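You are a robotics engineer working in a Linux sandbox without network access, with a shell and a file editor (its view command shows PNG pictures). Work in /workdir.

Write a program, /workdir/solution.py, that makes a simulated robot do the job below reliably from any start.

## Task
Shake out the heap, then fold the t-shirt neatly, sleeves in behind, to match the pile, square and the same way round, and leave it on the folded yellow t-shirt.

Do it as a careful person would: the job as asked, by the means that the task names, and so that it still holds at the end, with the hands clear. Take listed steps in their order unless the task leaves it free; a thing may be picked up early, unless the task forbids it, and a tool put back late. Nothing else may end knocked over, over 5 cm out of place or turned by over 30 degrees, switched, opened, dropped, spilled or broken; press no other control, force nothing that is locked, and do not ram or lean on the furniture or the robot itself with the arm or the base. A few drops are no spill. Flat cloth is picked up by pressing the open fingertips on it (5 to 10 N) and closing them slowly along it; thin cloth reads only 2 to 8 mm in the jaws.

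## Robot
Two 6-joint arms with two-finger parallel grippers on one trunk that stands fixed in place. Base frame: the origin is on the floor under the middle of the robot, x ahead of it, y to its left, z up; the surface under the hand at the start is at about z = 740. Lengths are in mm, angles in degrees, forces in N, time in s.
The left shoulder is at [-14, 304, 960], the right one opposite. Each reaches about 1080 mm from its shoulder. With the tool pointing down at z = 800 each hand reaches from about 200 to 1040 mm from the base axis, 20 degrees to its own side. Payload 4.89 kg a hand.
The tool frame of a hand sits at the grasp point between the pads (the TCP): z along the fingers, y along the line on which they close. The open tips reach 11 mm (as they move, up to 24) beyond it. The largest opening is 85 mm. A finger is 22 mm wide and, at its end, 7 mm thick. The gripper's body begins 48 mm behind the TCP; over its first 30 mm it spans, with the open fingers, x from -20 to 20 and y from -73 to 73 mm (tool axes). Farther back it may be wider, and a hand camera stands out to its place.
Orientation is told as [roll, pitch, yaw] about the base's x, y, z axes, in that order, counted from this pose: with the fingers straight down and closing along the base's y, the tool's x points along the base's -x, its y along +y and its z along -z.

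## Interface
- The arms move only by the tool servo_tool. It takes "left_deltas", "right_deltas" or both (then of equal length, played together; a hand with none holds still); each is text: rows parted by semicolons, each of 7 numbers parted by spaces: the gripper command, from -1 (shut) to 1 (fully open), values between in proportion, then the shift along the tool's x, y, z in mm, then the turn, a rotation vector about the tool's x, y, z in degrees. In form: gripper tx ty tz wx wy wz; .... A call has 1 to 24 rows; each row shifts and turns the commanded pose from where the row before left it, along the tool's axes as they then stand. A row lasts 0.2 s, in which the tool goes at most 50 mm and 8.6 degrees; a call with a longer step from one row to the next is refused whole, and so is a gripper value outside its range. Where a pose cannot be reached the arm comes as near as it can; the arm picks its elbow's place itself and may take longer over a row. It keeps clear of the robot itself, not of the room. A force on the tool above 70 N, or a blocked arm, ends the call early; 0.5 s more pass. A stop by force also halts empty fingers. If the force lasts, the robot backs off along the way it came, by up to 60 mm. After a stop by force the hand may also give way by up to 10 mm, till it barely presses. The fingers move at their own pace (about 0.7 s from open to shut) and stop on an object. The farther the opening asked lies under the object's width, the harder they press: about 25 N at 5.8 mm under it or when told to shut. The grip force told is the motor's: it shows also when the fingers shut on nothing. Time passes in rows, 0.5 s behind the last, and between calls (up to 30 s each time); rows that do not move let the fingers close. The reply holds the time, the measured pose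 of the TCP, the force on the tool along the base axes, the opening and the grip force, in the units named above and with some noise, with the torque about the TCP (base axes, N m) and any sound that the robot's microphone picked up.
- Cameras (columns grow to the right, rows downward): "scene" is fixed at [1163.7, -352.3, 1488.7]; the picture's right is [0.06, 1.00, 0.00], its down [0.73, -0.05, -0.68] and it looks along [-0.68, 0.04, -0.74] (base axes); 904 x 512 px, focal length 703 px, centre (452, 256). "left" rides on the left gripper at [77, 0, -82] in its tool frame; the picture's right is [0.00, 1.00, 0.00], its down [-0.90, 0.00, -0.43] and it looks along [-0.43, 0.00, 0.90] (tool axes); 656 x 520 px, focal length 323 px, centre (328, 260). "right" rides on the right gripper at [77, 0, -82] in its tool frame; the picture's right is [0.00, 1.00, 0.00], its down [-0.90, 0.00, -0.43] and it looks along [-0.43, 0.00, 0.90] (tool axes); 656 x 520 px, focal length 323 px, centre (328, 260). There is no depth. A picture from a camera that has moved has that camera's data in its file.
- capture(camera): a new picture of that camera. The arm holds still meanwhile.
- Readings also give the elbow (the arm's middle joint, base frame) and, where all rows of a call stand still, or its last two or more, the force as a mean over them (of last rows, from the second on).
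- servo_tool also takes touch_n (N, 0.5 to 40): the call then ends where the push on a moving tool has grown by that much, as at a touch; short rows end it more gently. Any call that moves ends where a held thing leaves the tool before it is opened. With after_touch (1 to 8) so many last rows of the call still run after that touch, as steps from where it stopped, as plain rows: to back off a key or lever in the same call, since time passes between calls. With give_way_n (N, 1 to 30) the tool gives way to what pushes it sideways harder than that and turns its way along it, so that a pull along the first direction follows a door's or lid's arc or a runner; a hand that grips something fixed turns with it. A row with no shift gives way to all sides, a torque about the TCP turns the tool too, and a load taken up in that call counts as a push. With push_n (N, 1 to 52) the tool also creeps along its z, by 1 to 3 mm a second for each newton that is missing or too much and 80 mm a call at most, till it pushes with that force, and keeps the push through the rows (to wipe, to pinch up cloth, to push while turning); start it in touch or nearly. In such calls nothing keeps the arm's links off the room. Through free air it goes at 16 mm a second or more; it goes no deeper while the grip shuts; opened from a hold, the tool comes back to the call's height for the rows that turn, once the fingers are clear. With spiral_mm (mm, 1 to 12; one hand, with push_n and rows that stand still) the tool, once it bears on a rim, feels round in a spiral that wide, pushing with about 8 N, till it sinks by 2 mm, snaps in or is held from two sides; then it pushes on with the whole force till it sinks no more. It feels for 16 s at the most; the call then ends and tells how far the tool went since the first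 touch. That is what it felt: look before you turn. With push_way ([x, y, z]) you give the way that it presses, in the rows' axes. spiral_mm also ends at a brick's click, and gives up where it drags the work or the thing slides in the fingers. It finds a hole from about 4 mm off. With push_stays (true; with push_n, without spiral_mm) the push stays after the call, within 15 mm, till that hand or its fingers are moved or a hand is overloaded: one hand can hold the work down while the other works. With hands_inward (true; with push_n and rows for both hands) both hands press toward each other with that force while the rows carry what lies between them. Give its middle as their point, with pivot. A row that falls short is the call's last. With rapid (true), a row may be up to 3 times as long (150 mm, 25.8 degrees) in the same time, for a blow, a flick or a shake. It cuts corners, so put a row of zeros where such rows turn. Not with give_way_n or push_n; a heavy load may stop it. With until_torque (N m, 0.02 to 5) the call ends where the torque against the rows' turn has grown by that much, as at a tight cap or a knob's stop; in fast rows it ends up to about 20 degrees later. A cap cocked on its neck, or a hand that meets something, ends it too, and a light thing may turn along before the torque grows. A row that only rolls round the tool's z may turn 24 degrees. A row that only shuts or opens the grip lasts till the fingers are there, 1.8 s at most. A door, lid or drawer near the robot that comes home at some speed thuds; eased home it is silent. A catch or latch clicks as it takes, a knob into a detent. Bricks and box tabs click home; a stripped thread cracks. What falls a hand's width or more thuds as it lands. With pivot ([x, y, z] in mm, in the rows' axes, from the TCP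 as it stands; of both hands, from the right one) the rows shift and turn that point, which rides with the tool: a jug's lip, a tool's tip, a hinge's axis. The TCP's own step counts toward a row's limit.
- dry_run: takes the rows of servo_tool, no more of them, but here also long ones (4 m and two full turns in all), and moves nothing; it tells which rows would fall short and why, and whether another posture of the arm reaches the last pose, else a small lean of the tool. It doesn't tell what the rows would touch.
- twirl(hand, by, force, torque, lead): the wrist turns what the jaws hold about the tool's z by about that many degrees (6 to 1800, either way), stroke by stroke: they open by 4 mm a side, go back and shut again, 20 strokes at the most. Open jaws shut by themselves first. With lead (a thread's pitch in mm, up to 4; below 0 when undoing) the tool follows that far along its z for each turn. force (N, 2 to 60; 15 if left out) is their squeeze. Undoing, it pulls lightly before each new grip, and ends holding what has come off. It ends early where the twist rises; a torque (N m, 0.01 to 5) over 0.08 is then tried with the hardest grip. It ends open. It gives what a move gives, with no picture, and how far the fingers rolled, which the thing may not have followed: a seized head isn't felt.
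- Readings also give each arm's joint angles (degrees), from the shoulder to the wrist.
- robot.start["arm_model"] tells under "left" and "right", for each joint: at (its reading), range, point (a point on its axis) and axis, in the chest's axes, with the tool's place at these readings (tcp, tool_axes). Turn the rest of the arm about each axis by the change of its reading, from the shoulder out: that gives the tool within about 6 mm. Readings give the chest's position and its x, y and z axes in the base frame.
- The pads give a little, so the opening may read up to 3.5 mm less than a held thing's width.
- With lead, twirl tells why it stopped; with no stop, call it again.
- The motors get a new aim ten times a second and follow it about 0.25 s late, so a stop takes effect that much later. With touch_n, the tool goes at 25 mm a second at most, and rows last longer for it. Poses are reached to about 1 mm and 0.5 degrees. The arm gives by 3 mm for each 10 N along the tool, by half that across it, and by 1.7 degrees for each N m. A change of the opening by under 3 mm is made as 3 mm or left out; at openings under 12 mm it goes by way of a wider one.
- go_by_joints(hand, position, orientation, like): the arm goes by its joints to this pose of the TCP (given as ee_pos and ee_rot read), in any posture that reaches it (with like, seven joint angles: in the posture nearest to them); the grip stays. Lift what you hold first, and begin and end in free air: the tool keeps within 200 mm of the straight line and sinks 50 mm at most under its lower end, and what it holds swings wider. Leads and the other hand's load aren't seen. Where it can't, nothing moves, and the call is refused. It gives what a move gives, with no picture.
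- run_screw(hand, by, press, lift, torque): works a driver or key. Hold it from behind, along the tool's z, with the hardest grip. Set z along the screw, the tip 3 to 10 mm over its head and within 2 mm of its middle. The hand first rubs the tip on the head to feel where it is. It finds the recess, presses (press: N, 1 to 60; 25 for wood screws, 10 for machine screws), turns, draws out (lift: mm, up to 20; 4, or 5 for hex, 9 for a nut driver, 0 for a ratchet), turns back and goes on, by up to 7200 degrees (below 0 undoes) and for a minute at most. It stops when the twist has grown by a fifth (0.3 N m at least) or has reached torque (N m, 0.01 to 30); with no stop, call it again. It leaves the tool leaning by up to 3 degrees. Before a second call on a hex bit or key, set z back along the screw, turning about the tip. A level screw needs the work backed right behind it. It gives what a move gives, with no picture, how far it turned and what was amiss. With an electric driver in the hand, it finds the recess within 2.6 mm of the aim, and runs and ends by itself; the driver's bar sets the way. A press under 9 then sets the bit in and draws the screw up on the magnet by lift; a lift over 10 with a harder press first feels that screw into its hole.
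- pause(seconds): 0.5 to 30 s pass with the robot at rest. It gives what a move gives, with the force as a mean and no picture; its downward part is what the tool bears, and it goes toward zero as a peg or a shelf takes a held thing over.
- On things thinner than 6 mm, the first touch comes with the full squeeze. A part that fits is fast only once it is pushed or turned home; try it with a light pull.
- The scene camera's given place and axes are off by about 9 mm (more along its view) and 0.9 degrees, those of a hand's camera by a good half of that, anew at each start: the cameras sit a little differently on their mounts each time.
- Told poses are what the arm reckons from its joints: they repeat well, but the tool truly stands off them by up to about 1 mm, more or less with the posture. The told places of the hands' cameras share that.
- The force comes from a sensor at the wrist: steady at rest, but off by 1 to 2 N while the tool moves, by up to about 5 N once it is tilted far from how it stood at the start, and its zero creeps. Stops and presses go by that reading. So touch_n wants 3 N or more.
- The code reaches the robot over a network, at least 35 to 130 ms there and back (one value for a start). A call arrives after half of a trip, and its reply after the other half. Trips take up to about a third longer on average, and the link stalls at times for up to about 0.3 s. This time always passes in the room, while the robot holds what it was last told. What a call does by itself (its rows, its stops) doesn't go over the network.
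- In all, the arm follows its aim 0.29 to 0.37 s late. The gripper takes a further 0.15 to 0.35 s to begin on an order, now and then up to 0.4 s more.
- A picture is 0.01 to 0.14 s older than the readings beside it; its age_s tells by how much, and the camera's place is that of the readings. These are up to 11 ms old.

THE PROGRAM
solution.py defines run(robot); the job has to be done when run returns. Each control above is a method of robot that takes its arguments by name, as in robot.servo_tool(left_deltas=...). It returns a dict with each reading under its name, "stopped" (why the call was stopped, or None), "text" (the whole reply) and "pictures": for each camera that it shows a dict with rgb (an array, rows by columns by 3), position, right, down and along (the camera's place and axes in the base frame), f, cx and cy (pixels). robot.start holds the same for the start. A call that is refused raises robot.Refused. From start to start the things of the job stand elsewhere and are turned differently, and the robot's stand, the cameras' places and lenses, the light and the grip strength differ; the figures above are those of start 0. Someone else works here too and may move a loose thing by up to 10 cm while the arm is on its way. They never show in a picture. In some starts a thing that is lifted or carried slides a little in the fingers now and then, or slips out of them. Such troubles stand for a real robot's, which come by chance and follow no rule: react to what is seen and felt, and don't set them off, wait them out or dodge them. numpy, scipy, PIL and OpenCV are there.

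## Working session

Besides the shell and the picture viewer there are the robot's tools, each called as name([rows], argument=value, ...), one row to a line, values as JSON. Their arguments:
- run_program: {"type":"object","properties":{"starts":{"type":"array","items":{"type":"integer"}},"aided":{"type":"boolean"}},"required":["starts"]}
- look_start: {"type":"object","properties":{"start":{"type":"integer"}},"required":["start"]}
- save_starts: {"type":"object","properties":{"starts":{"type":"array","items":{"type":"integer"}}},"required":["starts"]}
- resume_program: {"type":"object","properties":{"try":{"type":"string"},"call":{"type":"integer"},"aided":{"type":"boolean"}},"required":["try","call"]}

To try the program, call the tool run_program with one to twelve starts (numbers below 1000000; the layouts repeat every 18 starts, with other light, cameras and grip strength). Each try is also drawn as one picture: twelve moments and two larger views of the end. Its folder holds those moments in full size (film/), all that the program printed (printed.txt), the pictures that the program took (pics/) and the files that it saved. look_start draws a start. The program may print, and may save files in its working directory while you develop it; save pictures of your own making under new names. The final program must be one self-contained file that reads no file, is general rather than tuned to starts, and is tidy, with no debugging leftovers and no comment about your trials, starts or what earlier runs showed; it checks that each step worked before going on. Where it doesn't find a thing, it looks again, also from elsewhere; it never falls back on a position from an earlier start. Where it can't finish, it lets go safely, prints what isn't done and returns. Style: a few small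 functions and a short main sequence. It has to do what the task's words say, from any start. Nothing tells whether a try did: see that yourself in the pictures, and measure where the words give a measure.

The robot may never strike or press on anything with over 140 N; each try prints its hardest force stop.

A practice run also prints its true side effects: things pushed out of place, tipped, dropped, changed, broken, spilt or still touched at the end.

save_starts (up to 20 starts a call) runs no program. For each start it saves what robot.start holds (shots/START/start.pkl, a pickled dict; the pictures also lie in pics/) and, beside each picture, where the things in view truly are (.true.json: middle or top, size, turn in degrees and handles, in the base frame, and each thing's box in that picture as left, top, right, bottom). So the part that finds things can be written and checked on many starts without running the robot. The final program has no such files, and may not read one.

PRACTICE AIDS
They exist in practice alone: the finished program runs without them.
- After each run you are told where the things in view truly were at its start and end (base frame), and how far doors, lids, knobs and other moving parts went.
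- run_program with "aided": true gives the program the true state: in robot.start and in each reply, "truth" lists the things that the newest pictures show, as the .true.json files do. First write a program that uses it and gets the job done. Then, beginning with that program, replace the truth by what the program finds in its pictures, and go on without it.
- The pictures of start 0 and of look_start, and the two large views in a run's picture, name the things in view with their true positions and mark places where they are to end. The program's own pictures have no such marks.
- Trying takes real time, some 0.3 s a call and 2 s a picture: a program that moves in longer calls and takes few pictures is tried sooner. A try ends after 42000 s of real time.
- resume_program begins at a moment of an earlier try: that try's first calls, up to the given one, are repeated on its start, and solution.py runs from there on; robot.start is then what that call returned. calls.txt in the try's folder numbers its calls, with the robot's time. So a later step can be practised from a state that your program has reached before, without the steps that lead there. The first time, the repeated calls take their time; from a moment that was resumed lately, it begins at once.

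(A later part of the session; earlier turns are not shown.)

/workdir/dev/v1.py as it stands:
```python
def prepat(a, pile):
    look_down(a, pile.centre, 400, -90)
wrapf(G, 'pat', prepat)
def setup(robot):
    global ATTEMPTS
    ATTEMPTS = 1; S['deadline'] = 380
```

```bash
cd /workdir && cat dev/b.sh && dev/b.sh && wc -l solution.py && python3 -c "import ast;ast.parse(open('solution.py').read())" && cat solution.py | sed -n 1,420p
```

```text
#!/bin/bash
cd /workdir; cat src/*.py "${@}" > solution.py
if [[ "$*" == *v1.py* ]]; then sed -i 's/raise Trouble("the sides are not/log("WOULD the sides are not/; s/raise Trouble("the fold does not/log("WOULD the fold does not/' solution.py; fi
python3 -c "import ast;ast.parse(open('solution.py').read())"; date
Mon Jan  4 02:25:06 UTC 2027
1095 solution.py
"""Shake out the t-shirt, fold it like those on the pile and lay it on top of them."""
import cv2
import numpy as np
from scipy import ndimage
from scipy.optimize import least_squares
from scipy.spatial.transform import Rotation


class Trouble(Exception):
    """A step did not work."""


class Missed(Trouble):
    """A pinch came up empty; the cloth lies much as it did."""


# ---------------------------------------------------------------- geometry
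UP = np.array([0.0, 0.0, 1.0])
DOWN = np.diag([-1.0, 1.0, -1.0])


def unit(v):
    v = np.asarray(v, float)
    return v / max(np.linalg.norm(v), 1e-9)


def heading(v):
    return float(np.degrees(np.arctan2(v[1], v[0])))


def way(angle):
    return np.array([np.cos(np.radians(angle)), np.sin(np.radians(angle))])


def wrap(angle, period=360.0):
    return (angle + period / 2) % period - period / 2


def at(xy, z):
    return np.array([xy[0], xy[1], z], float)


def turn_z(angle):
    return Rotation.from_euler("z", angle, degrees=True).as_matrix()


def swing(tilt, toward):
    """The turn that swings what points down toward this heading."""
    return Rotation.from_rotvec(tilt * at(way(toward - 90), 0), degrees=True).as_matrix()


def tool(yaw, tilt=0.0, toward=None):
    """Fingers down and turned by yaw, then their tips swung by tilt toward a heading."""
    return swing(tilt, yaw if toward is None else toward) @ turn_z(yaw) @ DOWN


def yaw_of(rotation):
    return wrap(heading(rotation[:, 1]) - 90)


def spin_between(start, end):
    """The turn from one rotation of the tool to another, the way round that the wrist can go."""
    spin = Rotation.from_matrix(start.T @ end).as_rotvec(degrees=True)
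    change = yaw_of(end) - yaw_of(start)
    return spin - 360 * unit(spin) if abs(change) > 120 and change * (start @ spin)[2] < 0 else spin


def extent(points, axis, band, step=10.0):
    """The usual least and greatest coordinate of an outline along one axis, over a band of the other."""
    cuts = [points[abs(points[:, 1 - axis] - c) <= step / 2, axis] for c in np.arange(band[0], band[1] + 1, step)]
    ends = [(cut.min(), cut.max()) for cut in cuts if len(cut)]
    return np.median(ends, axis=0) if ends else np.zeros(2)


# ---------------------------------------------------------------- the robot
HANDS = ("left", "right")
OPEN, SHUT = 85.0, 0.0
ARM_BASE = {"left": (60.0, 420.0, 0.0), "right": (60.0, -420.0, 0.0)}
ARM_SPAN = {"left": 798.0, "right": 750.0}
WRIST_SIDE = {"left": 127.0, "right": -127.0}
WRIST_OUT, WRIST_DROP = 100.0, 242.0
SURFACE = 740.0


def tip_reach(opening):
    """How far the fingertips stand beyond the TCP at this opening."""
    return 57.15 * np.sqrt(1 - ((opening / 2 - 5.1) / 57.15) ** 2) - 32.6


def as_text(rows):
    return "; ".join(" ".join("%.3f" % x for x in row) for row in rows)


class View:
    """A picture with its camera's pose."""

    def __init__(self, rgb, origin, axes, f, centre):
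        self.rgb, self.origin, self.axes, self.f, self.centre = rgb, origin, axes, f, centre

    def project(self, points):
        local = (np.asarray(points, float) - self.origin) @ self.axes
        return self.centre + self.f * local[..., :2] / np.maximum(local[..., 2:], 1.0)

    def sample(self, image, grid, z, outside=0.0):
        """The values that an image of this view has on a grid of places at height z."""
        pixels = self.project(np.dstack([grid, np.full(grid.shape[:2], z)])).astype(np.float32)
        return cv2.remap(image.astype(np.float32), pixels[..., 0], pixels[..., 1], cv2.INTER_LINEAR, borderValue=outside)


class Arms:
    """The robot in the table's frame: x from its near edge inward, y to the left, z up from its top."""

    def __init__(self, robot):
        self.robot, self.state = robot, dict(robot.start)
        self.origin, self.axes = SURFACE * UP, np.eye(3)
        self.opening = {h: OPEN for h in HANDS}
        self.lens_shift = np.zeros(3)  # the right camera's offset from its given place, in its own axes
        self.wide = True               # whether the left wrist keeps wide of the right shoulder

    def local(self, point):
        return (np.asarray(point, float) - self.origin) @ self.axes

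    def pos(self, hand):
        return self.local(self.state[hand + "_ee_pos"])

    def rot(self, hand):
        return self.axes.T @ Rotation.from_euler("xyz", self.state[hand + "_ee_rot"], degrees=True).as_matrix() @ DOWN

    def yaw(self, hand):
        return yaw_of(self.rot(hand))

    def width(self, hand):
        return float(self.state[hand + "_grip_width"])

    def base(self, hand):
        return self.local(np.add(self.robot.start["chest position"], ARM_BASE[hand]))

    def look(self):
        picture = self.robot.capture(camera="right")["pictures"]["right"]
        axes = self.axes.T @ np.array([picture["right"], picture["down"], picture["along"]], float).T
        return View(picture["rgb"], self.local(picture["position"]) + axes @ self.lens_shift, axes,
                    picture["f"], np.array([picture["cx"], picture["cy"]]) - 0.5)

    def rows(self, stops, step):
        """The rows of straight legs. A stop maps a hand to (position, rotation, opening), where None keeps what was;
        it may also give its own "step" in mm a row, or its least number of "rows"."""
        hands = [h for h in HANDS if any(h in stop for stop in stops)]
        now = {h: (self.pos(h), self.rot(h), self.opening[h]) for h in hands}
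        rows = {h: [] for h in hands}
        for stop in stops:
            goal = {h: [old if new is None else new for new, old in zip((*stop.get(h, ()), None, None, None), now[h])]
                    for h in hands}
            shift = {h: goal[h][0] - now[h][0] for h in hands}
            spin = {h: spin_between(now[h][1], goal[h][1]) for h in hands}
            pace = stop.get("step", step)
            need = max(max(np.linalg.norm(shift[h]) / pace, np.linalg.norm(spin[h]) / max(8.0, pace / 6.0)) for h in hands)
            count = max(stop.get("rows", 1), int(np.ceil(need)))
            for h in hands:
                command = np.clip(2 * goal[h][2] / OPEN - 1, -1, 1)
                for k in range(count):
                    axes = now[h][1] @ Rotation.from_rotvec(spin[h] * k / count, degrees=True).as_matrix()
                    rows[h].append((command, *(shift[h] @ axes / count), *(spin[h] / count)))
            now = goal
        return {h: np.array(rows[h]) for h in hands}

    def go(self, *stops, step=45.0, **options):
        """Play the legs; tells why the robot stopped early, if it did."""
        rows = self.rows(stops, step)
        every = np.vstack(list(rows.values()))
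        if np.linalg.norm(every[:, 1:4], axis=1).max() > 49.9 or np.linalg.norm(every[:, 4:], axis=1).max() > 8.5:
            options["rapid"] = True
        for first in range(0, len(every) // len(rows), 24):
            part = {h: r[first:first + 24] for h, r in rows.items()}
            try:
                self.state.update(self.robot.servo_tool(**{h + "_deltas": as_text(r) for h, r in part.items()}, **options))
            except self.robot.Refused as refusal:
                return str(refusal)
            self.opening.update({h: (r[-1, 0] + 1) * OPEN / 2 for h, r in part.items()})
            if self.state["stopped"]:
                return self.state["stopped"]
            if "out of reach" in self.state["text"]:
                return "a pose was out of reach"
        return None

    def must(self, *stops, **options):
        reason = self.go(*stops, **options)
        if reason:
            raise Trouble(reason)

    def can(self, *stops):
        """Would the arms get through these legs?"""
        rows = self.rows([{h: stop[h] for h in HANDS if h in stop} for stop in stops], 140.0)
        return "fall short" not in self.robot.dry_run(**{h + "_deltas": as_text(r[:24]) for h, r in rows.items()})["text"]

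    def choose(self, options):
        """The first list of stops that the arms get through, or else the last one."""
        return next((stops for stops in options[:-1] if self.can(*stops)), options[-1])

    def reaches(self, hand, point, rotation):
        """Is this pose within the arm's length?"""
        wrist = point - WRIST_DROP * rotation[:, 2] - self.base(hand)
        aside = np.arcsin(np.clip(WRIST_SIDE[hand] / np.linalg.norm(wrist[:2]), -1, 1))
        ahead = way(heading(wrist) + np.degrees(aside))
        link = WRIST_OUT * unit([-rotation[2, 2], rotation[:2, 2] @ ahead])
        return np.hypot(wrist[:2] @ ahead - link[0], wrist[2] - link[1]) <= ARM_SPAN[hand]

    def toward(self, hand, point):
        """The heading in which the fingers lean."""
        outward = heading(np.asarray(point)[:2] - self.base(hand)[:2])
        return outward - (np.interp(point[1], (-150, 0, 150), (30, 24, 0)) if hand == "left" and self.wide else 0)

    def lean(self, hand, point, yaw=None):
        """The least tilt of the fingers with which the arm reaches this point."""
        toward = self.toward(hand, point)
        radius = np.linalg.norm(point[:2] - self.base(hand)[:2])
        least = np.interp(point[1], (-30, 100), (42, 24)) if hand == "left" else np.interp(radius, (200, 290), (-20, 0))
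        most = np.interp(point[2], (20, 400), (54, 80))
        return next((tilt for tilt in np.arange(least, most, 2.0)
                     if self.reaches(hand, point, tool(toward if yaw is None else yaw, tilt, toward))), most)

    def pose(self, hand, point, yaw=None):
        toward = self.toward(hand, point)
        return point, tool(toward if yaw is None else yaw, self.lean(hand, point, yaw), toward)


# ---------------------------------------------------------------- seeing, on a map of the table
CELL = 2.0
MAP_CORNER = np.array([-80.0, -340.0])
MAP_POINTS = MAP_CORNER + CELL * np.stack(np.meshgrid(np.arange(385), np.arange(520), indexing="ij"), -1)


def to_cells(points):
    return (np.asarray(points, float) - MAP_CORNER) / CELL


def from_cells(cells):
    return np.asarray(cells, float) * CELL + MAP_CORNER


def values_at(field, points):
    return ndimage.map_coordinates(field, to_cells(points).T, order=1, mode="nearest")


def colour_maps(view, z=4.0):
    """Map masks, at height z, of the yellow cloth, its teal print and the green board; the table counts as white."""
    image = cv2.GaussianBlur(view.rgb.astype(np.float32), (0, 0), 0.7) + 1
    light = image.min(-1)
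    r, g, b = np.moveaxis(image / image[light >= np.percentile(light, 70)].mean(0), -1, 0)
    yellow = (b < 0.68 * g) & (g > 0.62 * r) & (g < 0.97 * r) & (r > 0.15)
    teal = (r < 0.79 * g) & (b > 0.70 * g) & (g > 0.25)
    green = (r < 0.92 * g) & (b > 0.80 * g) & (b < 1.03 * g) & (g > 0.22) & (g < 0.65)
    yellow, teal, green = (view.sample(mask, MAP_POINTS, z) > 0.5 for mask in (yellow, teal, green))
    cloth = ndimage.binary_closing(yellow | teal & ndimage.binary_closing(yellow, iterations=8), iterations=2)
    cloth = ndimage.binary_fill_holes(ndimage.binary_opening(cloth, iterations=2))
    return cloth, cloth & teal, ndimage.binary_opening(green & ~cloth, iterations=2)


def crease_map(view, z):
    """Map mask, at height z, of where the shading changes sharply."""
    shade = view.sample(np.log(cv2.GaussianBlur(view.rgb[..., 0].astype(np.float32), (0, 0), 2.0) + 5), MAP_POINTS, z)
    return np.hypot(*np.gradient(shade, CELL)) > 0.02


def fill(polygon):
    mask = np.zeros(MAP_POINTS.shape[:2], np.uint8)
    cv2.fillPoly(mask, [np.round(to_cells(polygon)[:, ::-1]).astype(np.int32)], 1)
    return mask > 0


def area(mask):
    return mask.sum() * CELL ** 2


def middle_of(mask):
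    return MAP_POINTS[mask].mean(0)


def distance_from(mask):
    return CELL * ndimage.distance_transform_edt(~mask)


def blobs(mask, least_area):
    """The connected parts of a map mask, largest first."""
    labels = ndimage.label(mask)[0]
    sizes = np.bincount(labels.ravel())[1:] * CELL ** 2
    return [labels == k + 1 for k in np.argsort(-sizes) if sizes[k] >= least_area]


def outline(mask):
    contour = max(cv2.findContours(mask.astype(np.uint8), cv2.RETR_EXTERNAL, cv2.CHAIN_APPROX_NONE)[0], key=len)
    return from_cells(contour[:, 0, ::-1])


class Stack:
    """Folded cloth from above, as a rectangle: u runs across it and v toward the collar, from its centre."""

    def __init__(self, mask, printed, collar):
        self.mask, self.printed, edge = mask, printed & mask, outline(mask)
        angle = heading(collar) + wrap(cv2.minAreaRect(edge.astype(np.float32))[2] - heading(collar), 90)
        for _ in range(2):
            self.ahead, self.axes = way(angle), np.array([way(angle - 90), way(angle)])
            own = (edge - middle_of(mask)) @ self.axes.T
            span = np.ptp(own[:, 1]) / 4
            near, far = (extent(own, 0, (v - 20, v + 20)).mean() for v in (-span, span))
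            angle -= heading((2 * span, far - near))
        limits = np.array([extent(own, 0, (-80, 70)), (extent(own, 1, (-60, 60))[0], own[:, 1].max())])
        self.centre, self.size = middle_of(mask) + limits.mean(1) @ self.axes, np.ptp(limits, axis=1)
        self.edge = self.own(edge)

    def place(self, points):
        return self.centre + np.asarray(points) @ self.axes

    def own(self, points):
        return (points - self.centre) @ self.axes.T

    def sticks_out(self):
        return (abs(self.edge) - self.size / 2).max()

    def above_print(self, distance):
        """The place on the print's axis, this far beyond its upper end."""
        u, v = self.own(MAP_POINTS[self.printed]).T
        upper, level = v > v.max() - 105, v.max() + distance
        return self.place((np.polyval(np.polyfit(v[upper], u[upper], 1), level), level))


# ---------------------------------------------------------------- the shirt's cut
# Half of its outline when flat: u across from the middle, v up from the hem; each edge has a name.
CUT = [((0, 0), "hem"), ((155, 0), "side"), ((159, 256), "sleeve"), ((195, 245), "sleeve"), ((243, 325), "arm"),
       ((132, 386), "top"), ((52, 425), "top"), ((30, 415), "top"), ((0, 411), None)]
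HALF_BODY, LENGTH = 158.0, 425.0


def cut_samples(spacing=8.0):
    """Points along the flat outline, with their outward normals and the names of their edges."""
    points, normals, names = [], [], []
    for (start, name), (end, _) in zip(CUT, CUT[1:]):
        edge = np.subtract(end, start)
        count = int(round(np.linalg.norm(edge) / spacing))
        for side in (-1, 1):
            points += [(start + edge * (k + 0.5) / count) * (side, 1) for k in range(count)]
            normals += [unit([edge[1] * side, -edge[0]])] * count
            names += [name] * count
    return np.array(points), np.array(normals), np.array(names)


CUT_POINTS, CUT_NORMALS, CUT_NAMES = cut_samples()
CUT_WEIGHTS = np.array([{"sleeve": 0.4, "arm": 0.6, "top": 1.5}.get(name, 1.0) for name in CUT_NAMES])
CUT_POLYGON = np.array([p for p, _ in CUT] + [(-u, v) for (u, v), _ in CUT[-2:0:-1]], float)
CUT_MIDDLE = np.array([0.0, 220.0])


class Shirt:
    """The cloth on the map, with the flat cut laid over it where their edges agree best;
    room tells where the fingers may go, and collar the way in which the collar is expected, if any."""

    def __init__(self, mask, printed, room, collar):
        self.mask, self.printed, self.edge, self.collar = mask, printed & mask, outline(mask), collar
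        self.area, self.middle = area(mask), middle_of(mask)
        self.depth = cv2.GaussianBlur(distance_from(mask) - distance_from(~mask), (0, 0), 1.5)
        self.slope = np.gradient(self.depth, CELL)
        self.grippable = MAP_POINTS[mask & room] if (mask & room).any() else MAP_POINTS[mask]
        self.pose = max((self.refine(pose) for pose in self.guesses()), key=self.merit)
        self.shape = self.own(self.edge)
        self.neckline = self.shape[(abs(self.shape[:, 0]) < 72) & (self.shape[:, 1] > CUT_MIDDLE[1])]

    @property
    def up(self):
        return way(self.pose[2] + 90)

    def place(self, points, pose=None):
        """From the cut's coordinates to the map."""
        pose = self.pose if pose is None else pose
        return (np.asarray(points, float) - CUT_MIDDLE) @ turn_z(pose[2])[:2, :2].T + pose[:2]

    def own(self, points):
        """From the map to the cut's coordinates."""
        return (np.asarray(points, float) - self.pose[:2]) @ turn_z(self.pose[2])[:2, :2] + CUT_MIDDLE

    def guesses(self, coarse=3, reach=55):
        """The few poses of the cut that match a coarse map best."""
        size = CELL * coarse
        cells = cv2.blur(self.mask.astype(np.float32), (coarse, coarse))[::coarse, ::coarse]
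        kernel = np.zeros((2 * reach + 1,) * 2, np.float32)
        for sign in (-1, 1):
            spots = np.round((CUT_POINTS - CUT_MIDDLE + sign * 7 * CUT_NORMALS) / size).astype(int) + reach
            np.add.at(kernel, tuple(spots.T), -sign * CUT_WEIGHTS)
        inside = np.round((CUT_POLYGON - CUT_MIDDLE) / size + reach).astype(np.int32)[:, ::-1]
        kernel = cv2.GaussianBlur(kernel, (0, 0), 0.9) + cv2.fillPoly(np.zeros_like(kernel), [inside], 0.025)
        found = []
        for angle in range(0, 360, 5):
            turned = cv2.warpAffine(kernel, cv2.getRotationMatrix2D((reach, reach), angle, 1.0), kernel.shape)
            _, score, _, (col, row) = cv2.minMaxLoc(cv2.filter2D(cells, -1, turned, borderType=cv2.BORDER_CONSTANT))
            found.append((score, (*from_cells([row * coarse, col * coarse]), angle)))
        peaks = [f for k, f in enumerate(found) if f[0] >= max(found[k - 1][0], found[(k + 1) % len(found)][0])]
        return [np.array(pose, float) for _, pose in sorted(peaks, reverse=True)[:5]]

    def misfit(self, pose):
        """Per sample of the cut: how far it lies outside the cloth's edge, and whether that edge runs its way."""
        gap, sx, sy = (values_at(field, self.place(CUT_POINTS, pose)) for field in (self.depth, *self.slope))
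        normals = CUT_NORMALS @ turn_z(pose[2])[:2, :2].T
        return gap, sx * normals[:, 0] + sy * normals[:, 1] > 0.7 * np.hypot(sx, sy)

    def refine(self, pose):
        gap, parallel = self.misfit(pose)
        weights = CUT_WEIGHTS * (parallel & (abs(gap) < 25))
        return least_squares(lambda p: np.r_[weights * self.misfit(p)[0], 0.05 * (p - pose)], pose,
                             loss="cauchy", f_scale=5.0, max_nfev=12).x

    def merit(self, pose):
        """Without its neckline the body is nearly square; the expected way of the collar then decides."""
        gap, parallel = self.misfit(pose)
        stray = area(self.mask & ~fill(self.place(CUT_POLYGON, pose)))
        turned = 0 if self.collar is None or self.shows("top", pose=pose) >= 0.6 else 1 - way(pose[2] + 90) @ self.collar
        return (CUT_WEIGHTS * parallel * np.exp(-(gap / 9) ** 2)).sum() - stray / 1000 - 25 * turned

    def follow(self, now):
        """Shift the cut till its neckline lies on the edge of the cloth as it is now."""
        self.pose[:2] += least_squares(lambda shift: values_at(now.depth, self.place(self.neckline) + shift), (0.0, 0.0),
                                       loss="soft_l1", f_scale=3.0).x
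```

```bash
cd /workdir && sed -n 420,780p solution.py
```

```text
    def shows(self, name, within=11.0, pose=None):
        """The share of this edge of the cut that is an edge of the cloth, on the worse side."""
        gap, parallel = self.misfit(self.pose if pose is None else pose)
        agrees = parallel & (abs(gap) < within)
        return min(agrees[(CUT_NAMES == name) & (CUT_POINTS[:, 0] * side > 0)].mean() for side in (-1, 1))

    def shows_hem(self):
        hem, side = self.shows("hem", 16), self.shows("side", 16)
        return self.area > 85000 and side >= 0.3 and (hem >= 0.4 or side >= 0.6 and self.shows("top") < 0.3)

    def shows_neck(self):
        return self.area > 115000 or self.area > 68000 and self.shows("top") >= (0.6 if self.area > 82000 else 0.8)

    def shows_front(self):
        """While the hem lies open, a turned-over collar may show a little of the print on the back."""
        return area(self.printed) > (250 if self.shows_hem() else 30)

    def lies_flat(self):
        length, width = np.ptp(extent(self.shape, 1, (-25, 25))), np.ptp(extent(self.shape, 0, (130, 220)))
        return self.area > 118000 and self.shows("top", 14) >= 0.5 and length > LENGTH - 42 and width > 2 * HALF_BODY - 25

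    def farthest(self, point):
        return self.edge[np.argmax(np.linalg.norm(self.edge - point, axis=1))]

    def corner_near(self, point, outward):
        """The point of the outline, about here, that sticks out most this way."""
        beyond = np.maximum(np.linalg.norm(self.edge - point, axis=1) - 45, 0)
        return self.edge[np.argmax(self.edge @ outward - 2 * beyond)]

    def inward(self, tip):
        return unit(middle_of(self.mask & (np.linalg.norm(MAP_POINTS - tip, axis=-1) < 35)) - tip)

    def hem_corners(self):
        return [self.corner_near(p, unit(p - self.place((0, HALF_BODY)))) for p in self.place([(-HALF_BODY, 0), (HALF_BODY, 0)])]

    def sleeve_tips(self):
        return [self.corner_near(self.place((side * 225, 320)), side * way(self.pose[2])) for side in (-1, 1)]


# ---------------------------------------------------------------- looking around
FAST = 100.0
RIM = 5.0  # the table's rounded edge
PARK = (np.array([-130.0, 200.0, 260.0]), tool(-10, 25), OPEN)
OVERVIEW = ((300, -25), 480)  # over which place, and how high, the camera sees all of the free table
SEARCH = [(220, 300), (220, 450), (380, 200), (250, -100)]  # the places over which the pile is looked for


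def look_down(a, centre, height, yaw=None):
    """A picture by the right hand from straight above this place, with the left hand out of the way."""
    yaw = yaw or np.copysign(90.0, a.yaw("right"))
    spot, rotation = np.asarray(centre) + 62 * way(yaw), tool(yaw, -11)
    while not a.reaches("right", at(spot, height), rotation):
        spot, height = spot - 3 * unit(spot - a.base("right")[:2]), max(height - 10, 320)
    rise = {h: (a.pos(h) + UP * max(0, 110 - a.pos(h)[2]),) for h in HANDS}
    goal = {"right": (at(spot, height), rotation, OPEN), "left": PARK, "step": FAST}
    if a.go(rise, goal, step=50):
        a.must(goal)
    return a.look()


def feel(a, xy, start, lowest):
    """The height at which the right hand's fingertips touch something here."""
    rotation = a.pose("right", at(xy, start + 40), a.yaw("right"))[1]
    behind = 6 * np.hypot(*rotation[2, :2]) * UP - tip_reach(SHUT) * rotation[:, 2]
    a.must({"right": (at(xy, start + 60) + behind, rotation, SHUT), "step": FAST}, {"right": (at(xy, start) + behind,), "step": 30})
    if not a.go({"right": (at(xy, lowest) + behind,)}, step=5, touch_n=4):
        raise Trouble("the fingers felt no surface")
    level = (a.pos("right") - behind)[2]
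    a.must({"right": (at(xy, start + 60) + behind, None, OPEN)})
    return level


def table_edge(view, angles, offsets, blur):
    """The line beyond which the view turns light: the length of it that shows, its normal's heading, its distance."""
    shade = np.log(cv2.GaussianBlur(view.rgb.min(-1).astype(np.float32), (0, 0), 1.0) + 10)
    along, found = np.arange(-700, 700, 10.0), []
    for angle in angles:
        grid = offsets[:, None, None] * way(angle) + along[:, None] * way(angle + 90)
        near, far = (view.sample(shade, grid + side * blur * way(angle), 0, np.nan) for side in (-1, 1))
        length = 10 * np.clip(np.nan_to_num(far - near) / 0.3, -1, 1).sum(1)
        found.append((length.max(), angle, offsets[length.argmax()]))
    return max(found)


def set_frame(a, angle, offset):
    corner = a.origin + a.axes @ at((offset + RIM) * way(angle), 0)
    a.axes = a.axes @ turn_z(angle)
    a.origin = a.axes @ (corner @ a.axes * (1, 0, 1))


def centre_lens(a, centre):
    """Two pictures from one place, half a turn apart, show how far the camera is off on its mount."""
    views = [look_down(a, centre, 420, yaw) for yaw in (-90, 90)]
    near = np.linalg.norm(MAP_POINTS - centre, axis=-1) < 200
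    parts = [blobs(colour_maps(view, 20)[0] & near, 3000) for view in views]
    if all(parts):
        error = (middle_of(parts[1][0]) - middle_of(parts[0][0])) / 2
        if np.linalg.norm(error) < 20:
            a.lens_shift = a.lens_shift - at(error, 0) @ views[1].axes


def find_table(a):
    """Lay the frame along the table's near edge and on its top."""
    for yaw in (0, -45, 45):
        a.must({"right": (at(a.pos("right"), max(a.pos("right")[2], 340)), tool(yaw))})
        length, angle, offset = table_edge(a.look(), np.arange(-80, 80, 1.0), np.arange(300, 800, 4.0), 6)
        if length > 200:
            break
    else:
        raise Trouble("the table's edge is not in view")
    set_frame(a, angle, offset)
    parts = blobs(colour_maps(a.look(), 20)[0], 3000)
    centre_lens(a, min(map(middle_of, parts), key=lambda p: abs(p[1]), default=np.array([220.0, 0.0])))
    view = a.look()
    cloth, _, board = colour_maps(view)
    bare = MAP_POINTS[(distance_from(cloth | board) > 70) & (MAP_POINTS[..., 0] > 150)]
    set_frame(a, *table_edge(view, np.arange(-3, 3, 0.1), np.arange(-30, 30, 1.0), 1)[1:])
    a.origin = a.origin + UP * feel(a, bare[np.argmin(np.linalg.norm(bare - (300, 0), axis=1))], 30, -30)


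def see_pile(a, places, top):
    """The folded cloth on the green board; its collar lies opposite the print."""
    places = [np.array(place, float) for place in places]
    for _ in range(len(places) + 3):
        view = look_down(a, places[0], 400, -90)
        cloth, printed, board = colour_maps(view, top - 10)
        parts = [part for part in blobs(cloth, 8000) if area(board & (distance_from(part) < 20)) > 1500]
        if not parts:
            places = places[1:] + places[:1]
        elif np.linalg.norm(middle_of(parts[0]) - places[0]) > 30:
            places.insert(0, middle_of(parts[0]))
        else:
            printed &= parts[0]
            pile = Stack(parts[0], printed, middle_of(parts[0]) - middle_of(printed) if printed.any() else (1, 0))
            pile.top, pile.creased = top, crease_map(view, top - 10)
            return pile
    raise Trouble("the pile is not in view")


def level_lens(a, pile, top):
    """Two pictures of the pile, a known way apart, show how far the camera is off along its view."""
    views = [look_down(a, pile.place((0, v)), 400, -90) for v in (-70, 70)]
    first, second = (colour_maps(view, top - 10)[0] & (distance_from(pile.mask) < 12) for view in views)
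    moved = (views[1].origin - views[0].origin)[:2]
    error = (middle_of(second) - middle_of(first)) @ moved / (moved @ moved) * (views[1].origin[2] - top)
    if abs(error) < 20:
        a.lens_shift = a.lens_shift + error * UP @ views[1].axes


def find_pile(a):
    pile = see_pile(a, SEARCH, 50)
    top = feel(a, pile.centre, 110, 0)
    level_lens(a, pile, top)
    return see_pile(a, [pile.centre, *SEARCH], top)


def see_shirt(a, pile, centre=OVERVIEW[0], height=OVERVIEW[1], collar=None):
    """The cloth that lies on the table beside the pile."""
    for place, z in ((centre, height), ((200, 100), 480), ((400, -150), 480)):
        cloth, printed, _ = colour_maps(look_down(a, place, z))
        parts = blobs(cloth & beside(pile), 3000)
        if parts:
            return Shirt(parts[0], printed, (MAP_POINTS[..., 0] >= 18) & (distance_from(pile.mask) > 60), collar)
    raise Trouble("the t-shirt is not on the table")


def beside(pile):
    """The map without the pile and what it hides."""
    return (distance_from(pile.mask) > 16) & (MAP_POINTS[..., 1] < pile.centre[1] - 70)


# ---------------------------------------------------------------- handling cloth
YAW_RANGE = (-125.0, 115.0)
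LOW = 35.0   # the height at which cloth is trailed and let go
EMPTY = 0.6  # jaws that read less hold nothing


def grip(a, hand, xy, along):
    """The tool's rotation for a pinch whose ridge runs along this heading, as far as the arm allows."""
    point = at(xy, 20)
    if hand == "right":
        options = [y for y in wrap(along, 180) + np.array([-180, 0, 180]) if YAW_RANGE[0] <= y <= YAW_RANGE[1]]
        return a.pose(hand, point, min(options, key=lambda y: abs(y + 15)))[1]
    toward = a.toward(hand, point)
    yaw = toward + np.clip(wrap(along - toward, 180), -15, 15 if xy[1] > 60 or not a.wide else 0)
    return tool(yaw, next((t for t in np.arange(a.lean(hand, point), 54, 2) if a.reaches(hand, point, tool(yaw, t))), 54))


def corner_pick(a, hand, shirt, tip, bite):
    """Where and how to pinch this corner of the cloth."""
    inward, spots = shirt.inward(tip), shirt.grippable
    spot = spots[np.argmin(np.linalg.norm(spots - tip - bite * inward, axis=1) + 2 * np.maximum(values_at(shirt.depth, spots), -6))]
    return spot, grip(a, hand, spot, heading(inward))


def tips_at(xy, z, rotation, opening=SHUT):
    """The pose with the fingertips' middle over this place and their lowest corner at this height."""
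    return at(xy, z + 11 * abs(rotation[2, 0]) + opening / 2 * abs(rotation[2, 1])) - tip_reach(opening) * rotation[:, 2], rotation


def carry_at(a, hand, xy, z, yaw=None):
    return tips_at(xy, z, a.pose(hand, at(xy, z + 20), yaw)[1])


def pinch(a, picks, opening=45.0, level=0.0, least=1.0):
    """Press the open fingertips on the cloth and shut them; picks maps a hand to its place and rotation."""
    def pose(hand, z):
        return tips_at(picks[hand][0], z, picks[hand][1], opening)
    a.must({**{h: (*pose(h, level + 70), opening) for h in picks}, "step": FAST},
           {**{h: pose(h, level + 13) for h in picks}, "step": 30})
    for hand in picks:
        a.go({hand: pose(hand, level - 18)}, step=5, touch_n=5)
    press = {h: (a.pos(h) - UP * (1 + 0.35 * opening * abs(picks[h][1][2, 1])),) for h in picks}
    a.go(press, {h: (None, None, SHUT) for h in picks})
    if min(map(a.width, picks)) < least:
        release(a, *picks)
        raise Missed("the fingers caught too little cloth")


def check_hold(a, *hands):
    if min(map(a.width, hands)) < EMPTY:
        raise Trouble("the cloth slipped out of a hand")


def release(a, *hands, opening=50.0):
    a.go({h: (None, None, opening) for h in hands})
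    a.go({h: (a.pos(h) - 25 * a.rot(h)[:, 2] + UP * 50,) for h in hands})


def let_go(a):
    """Lower what the hands hold onto the table."""
    held = [h for h in HANDS if a.opening[h] < 15]
    if held:
        inward = np.array([max(0, 130 - min(a.pos(h)[0] for h in held)), 0, 0])
        a.go({h: a.pose(h, a.pos(h) + inward, a.yaw(h)) for h in held})
        a.go({h: (at(a.pos(h), min(a.pos(h)[2], 100)),) for h in held})
        release(a, *held)


def until_gripped(step, *arguments):
    """Do a step that looks and then pinches, with a deeper bite each time that the pinch comes up empty."""
    for deeper in (0, 7, 14):
        try:
            return step(*arguments, deeper)
        except Missed:
            continue
    raise Trouble("the fingers got no hold of the cloth")


# ---------------------------------------------------------------- spreading the shirt
LONG_LINE = -28.0  # the heading from the left hand to the right one while they are far apart


def shake_out(a, pick, level=0.0):
    """Hang the shirt from one point, shake it, and trail it over the table to where the left hand reaches."""
    foot, head = np.array([435.0, -265.0]), np.array([125.0, 160.0])
    pinch(a, {"right": pick}, level=level)
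    here, yaw = a.pos("right"), a.yaw("right")
    top = a.pose("right", at(foot, 640), yaw)[1]
    a.must({"right": (here + UP * 40,), "step": 25},
           {"right": a.pose("right", at(0.6 * here[:2] + 0.4 * foot, 400), yaw), "step": 70}, {"right": (at(foot, 570), top), "step": 70},
           *[{"right": (at(foot, z),), "step": 140} for z in (520, 640, 520, 640)], {"right": (at(foot, 525),), "step": 50})
    check_hold(a, "right")
    a.must({"right": a.pose("right", at(head - 25 * unit(head - foot), LOW + 5), yaw), "step": 70},
           {"right": (at(head, LOW),), "step": 25})
    release(a, "right")
    return head


def drag(a, pick, goal):
    pinch(a, {"right": pick})
    a.must({"right": (at(pick[0] + 8 * unit(goal - pick[0]), LOW),), "step": 12},
           {"right": a.pose("right", at(goal, LOW), a.yaw("right")), "step": 35})
    release(a, "right")


def by_hand(tips):
    """Two corners, the left hand's first."""
    return sorted(tips, key=lambda p: p @ way(-35))


def left_can_take(a, picks):
    spot, rotation = picks["left"]
    return (spot[1] > -195 and a.reaches("left", at(spot, 20), rotation)
            and a.can(*[{h: tips_at(xy, z, r) for h, (xy, r) in picks.items()} for z in (70, -8)]))


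def take_two(a, pile, shirt, tips, bite):
    """Pinch two corners; the right hand first draws the nearer one to where the left hand reaches."""
    for _ in range(3):
        tips = by_hand(tips)
        picks = {h: corner_pick(a, h, shirt, tip, bite) for h, tip in zip(HANDS, tips)}
        if left_can_take(a, picks):
            pinch(a, picks)
            return Hold(a)
        spot = picks["left"][0]
        y = np.clip(spot[1] - 0.3 * max(spot[0] - 100, 0), -120, 150)
        goal = np.array([np.interp(y, (-120, 150), (50, 135)), y])
        span, middle = np.linalg.norm(tips[1] - tips[0]), shirt.middle
        drag(a, corner_pick(a, "right", shirt, tips[0], bite), goal)
        shirt = see_shirt(a, pile)
        first = goal + tips[0] - spot
        second = first + unit(tips[1] - first) * min(span, np.linalg.norm(tips[1] - first))
        tips = [shirt.corner_near(new, unit(old - middle)) for new, old in zip((first, second), tips)]
    raise Trouble("the left hand does not reach the t-shirt")


class Hold:
    """Both hands hold the cloth; a stop is given by the left hand's place and the line to the right one."""

    def __init__(self, a):
        gap = a.pos("right") - a.pos("left")
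        self.a, self.line, self.span = a, heading(gap), np.linalg.norm(gap)
        self.twist = a.yaw("right") - self.line

    def stop(self, xy, z, line, span=None, **more):
        far = at(xy + way(line) * (span or self.span), z)
        return {"left": self.a.pose("left", at(xy, z)),
                "right": self.a.pose("right", far, np.clip(line + self.twist, *YAW_RANGE)), **more}

    def stretch_and_shake(self, xy, z, line, most):
        a, self.span = self.a, min(self.span, most - 50)
        a.must({**{h: (a.pos(h) + UP * 40,) for h in HANDS}, "step": 25},
               self.stop((a.pos("left")[:2] + xy) / 2, z / 2 + 60, (self.line + line) / 2, step=60), self.stop(xy, z, line, step=60))
        a.go(self.stop(xy, z, line, most), step=8, touch_n=3.0)
        self.line, self.span = line, np.linalg.norm(a.pos("right") - a.pos("left")) - 8
        a.must(*[self.stop(xy, z + dz, line, self.span - 10, step=140) for dz in (80, -20, 80)], self.stop(xy, z, line, step=40))
        check_hold(a, *HANDS)

    def lay(self, start, end, z):
        """Lower the hanging cloth along a slope, so that it trails flat behind the hands."""
        a, line, end = self.a, self.line, np.array(end, float)
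        starts = [np.add(start, (shift, shift / 2)) for shift in (0, 12, 24, 36)]
        start = next((xy for xy in starts if a.can(self.stop(xy, z, line))), starts[0])
        run = end - start - 20 * unit(end - start)
        drop = min(z - LOW - 6, 0.9 * np.linalg.norm(run))
        a.must(self.stop(start, z, line, step=30), {"rows": 4},
               *[self.stop(start + run * k, z - drop * k, line, rows=2, step=140) for k in (1 / 3, 2 / 3, 1)],
               self.stop(end, LOW, line))
        release(a, *HANDS)
        return end


def lay_by_corners(a, pile, shirt, tips, bite):
    """Stretch the shirt between two corners and lay it down; gives the left hand's last place."""
    hold = take_two(a, pile, shirt, tips, bite)
    hold.stretch_and_shake(np.array([25.0, 40.0]), 430, LONG_LINE, 545)
    return hold.lay((-10, -80), (92, np.clip(MAP_POINTS[pile.mask][:, 1].min() - 75, 160, 195)), 355)


def lay_by_hem(a, pile, shirt, tips, bite):
    """Hang the shirt from its hem and lay it down with the collar to the left; gives the left hand's last place."""
    hold = take_two(a, pile, shirt, tips, bite + 6)
    hold.stretch_and_shake(np.array([100.0, 190.0]), 470, -8, 318)
    return hold.lay((114, 290), (64, -160), 425)


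def worth_laying(shirt, tips):
    """Laid from these corners, would the shirt open out further or come to lie on its front?"""
    left, right = by_hand(tips)
```

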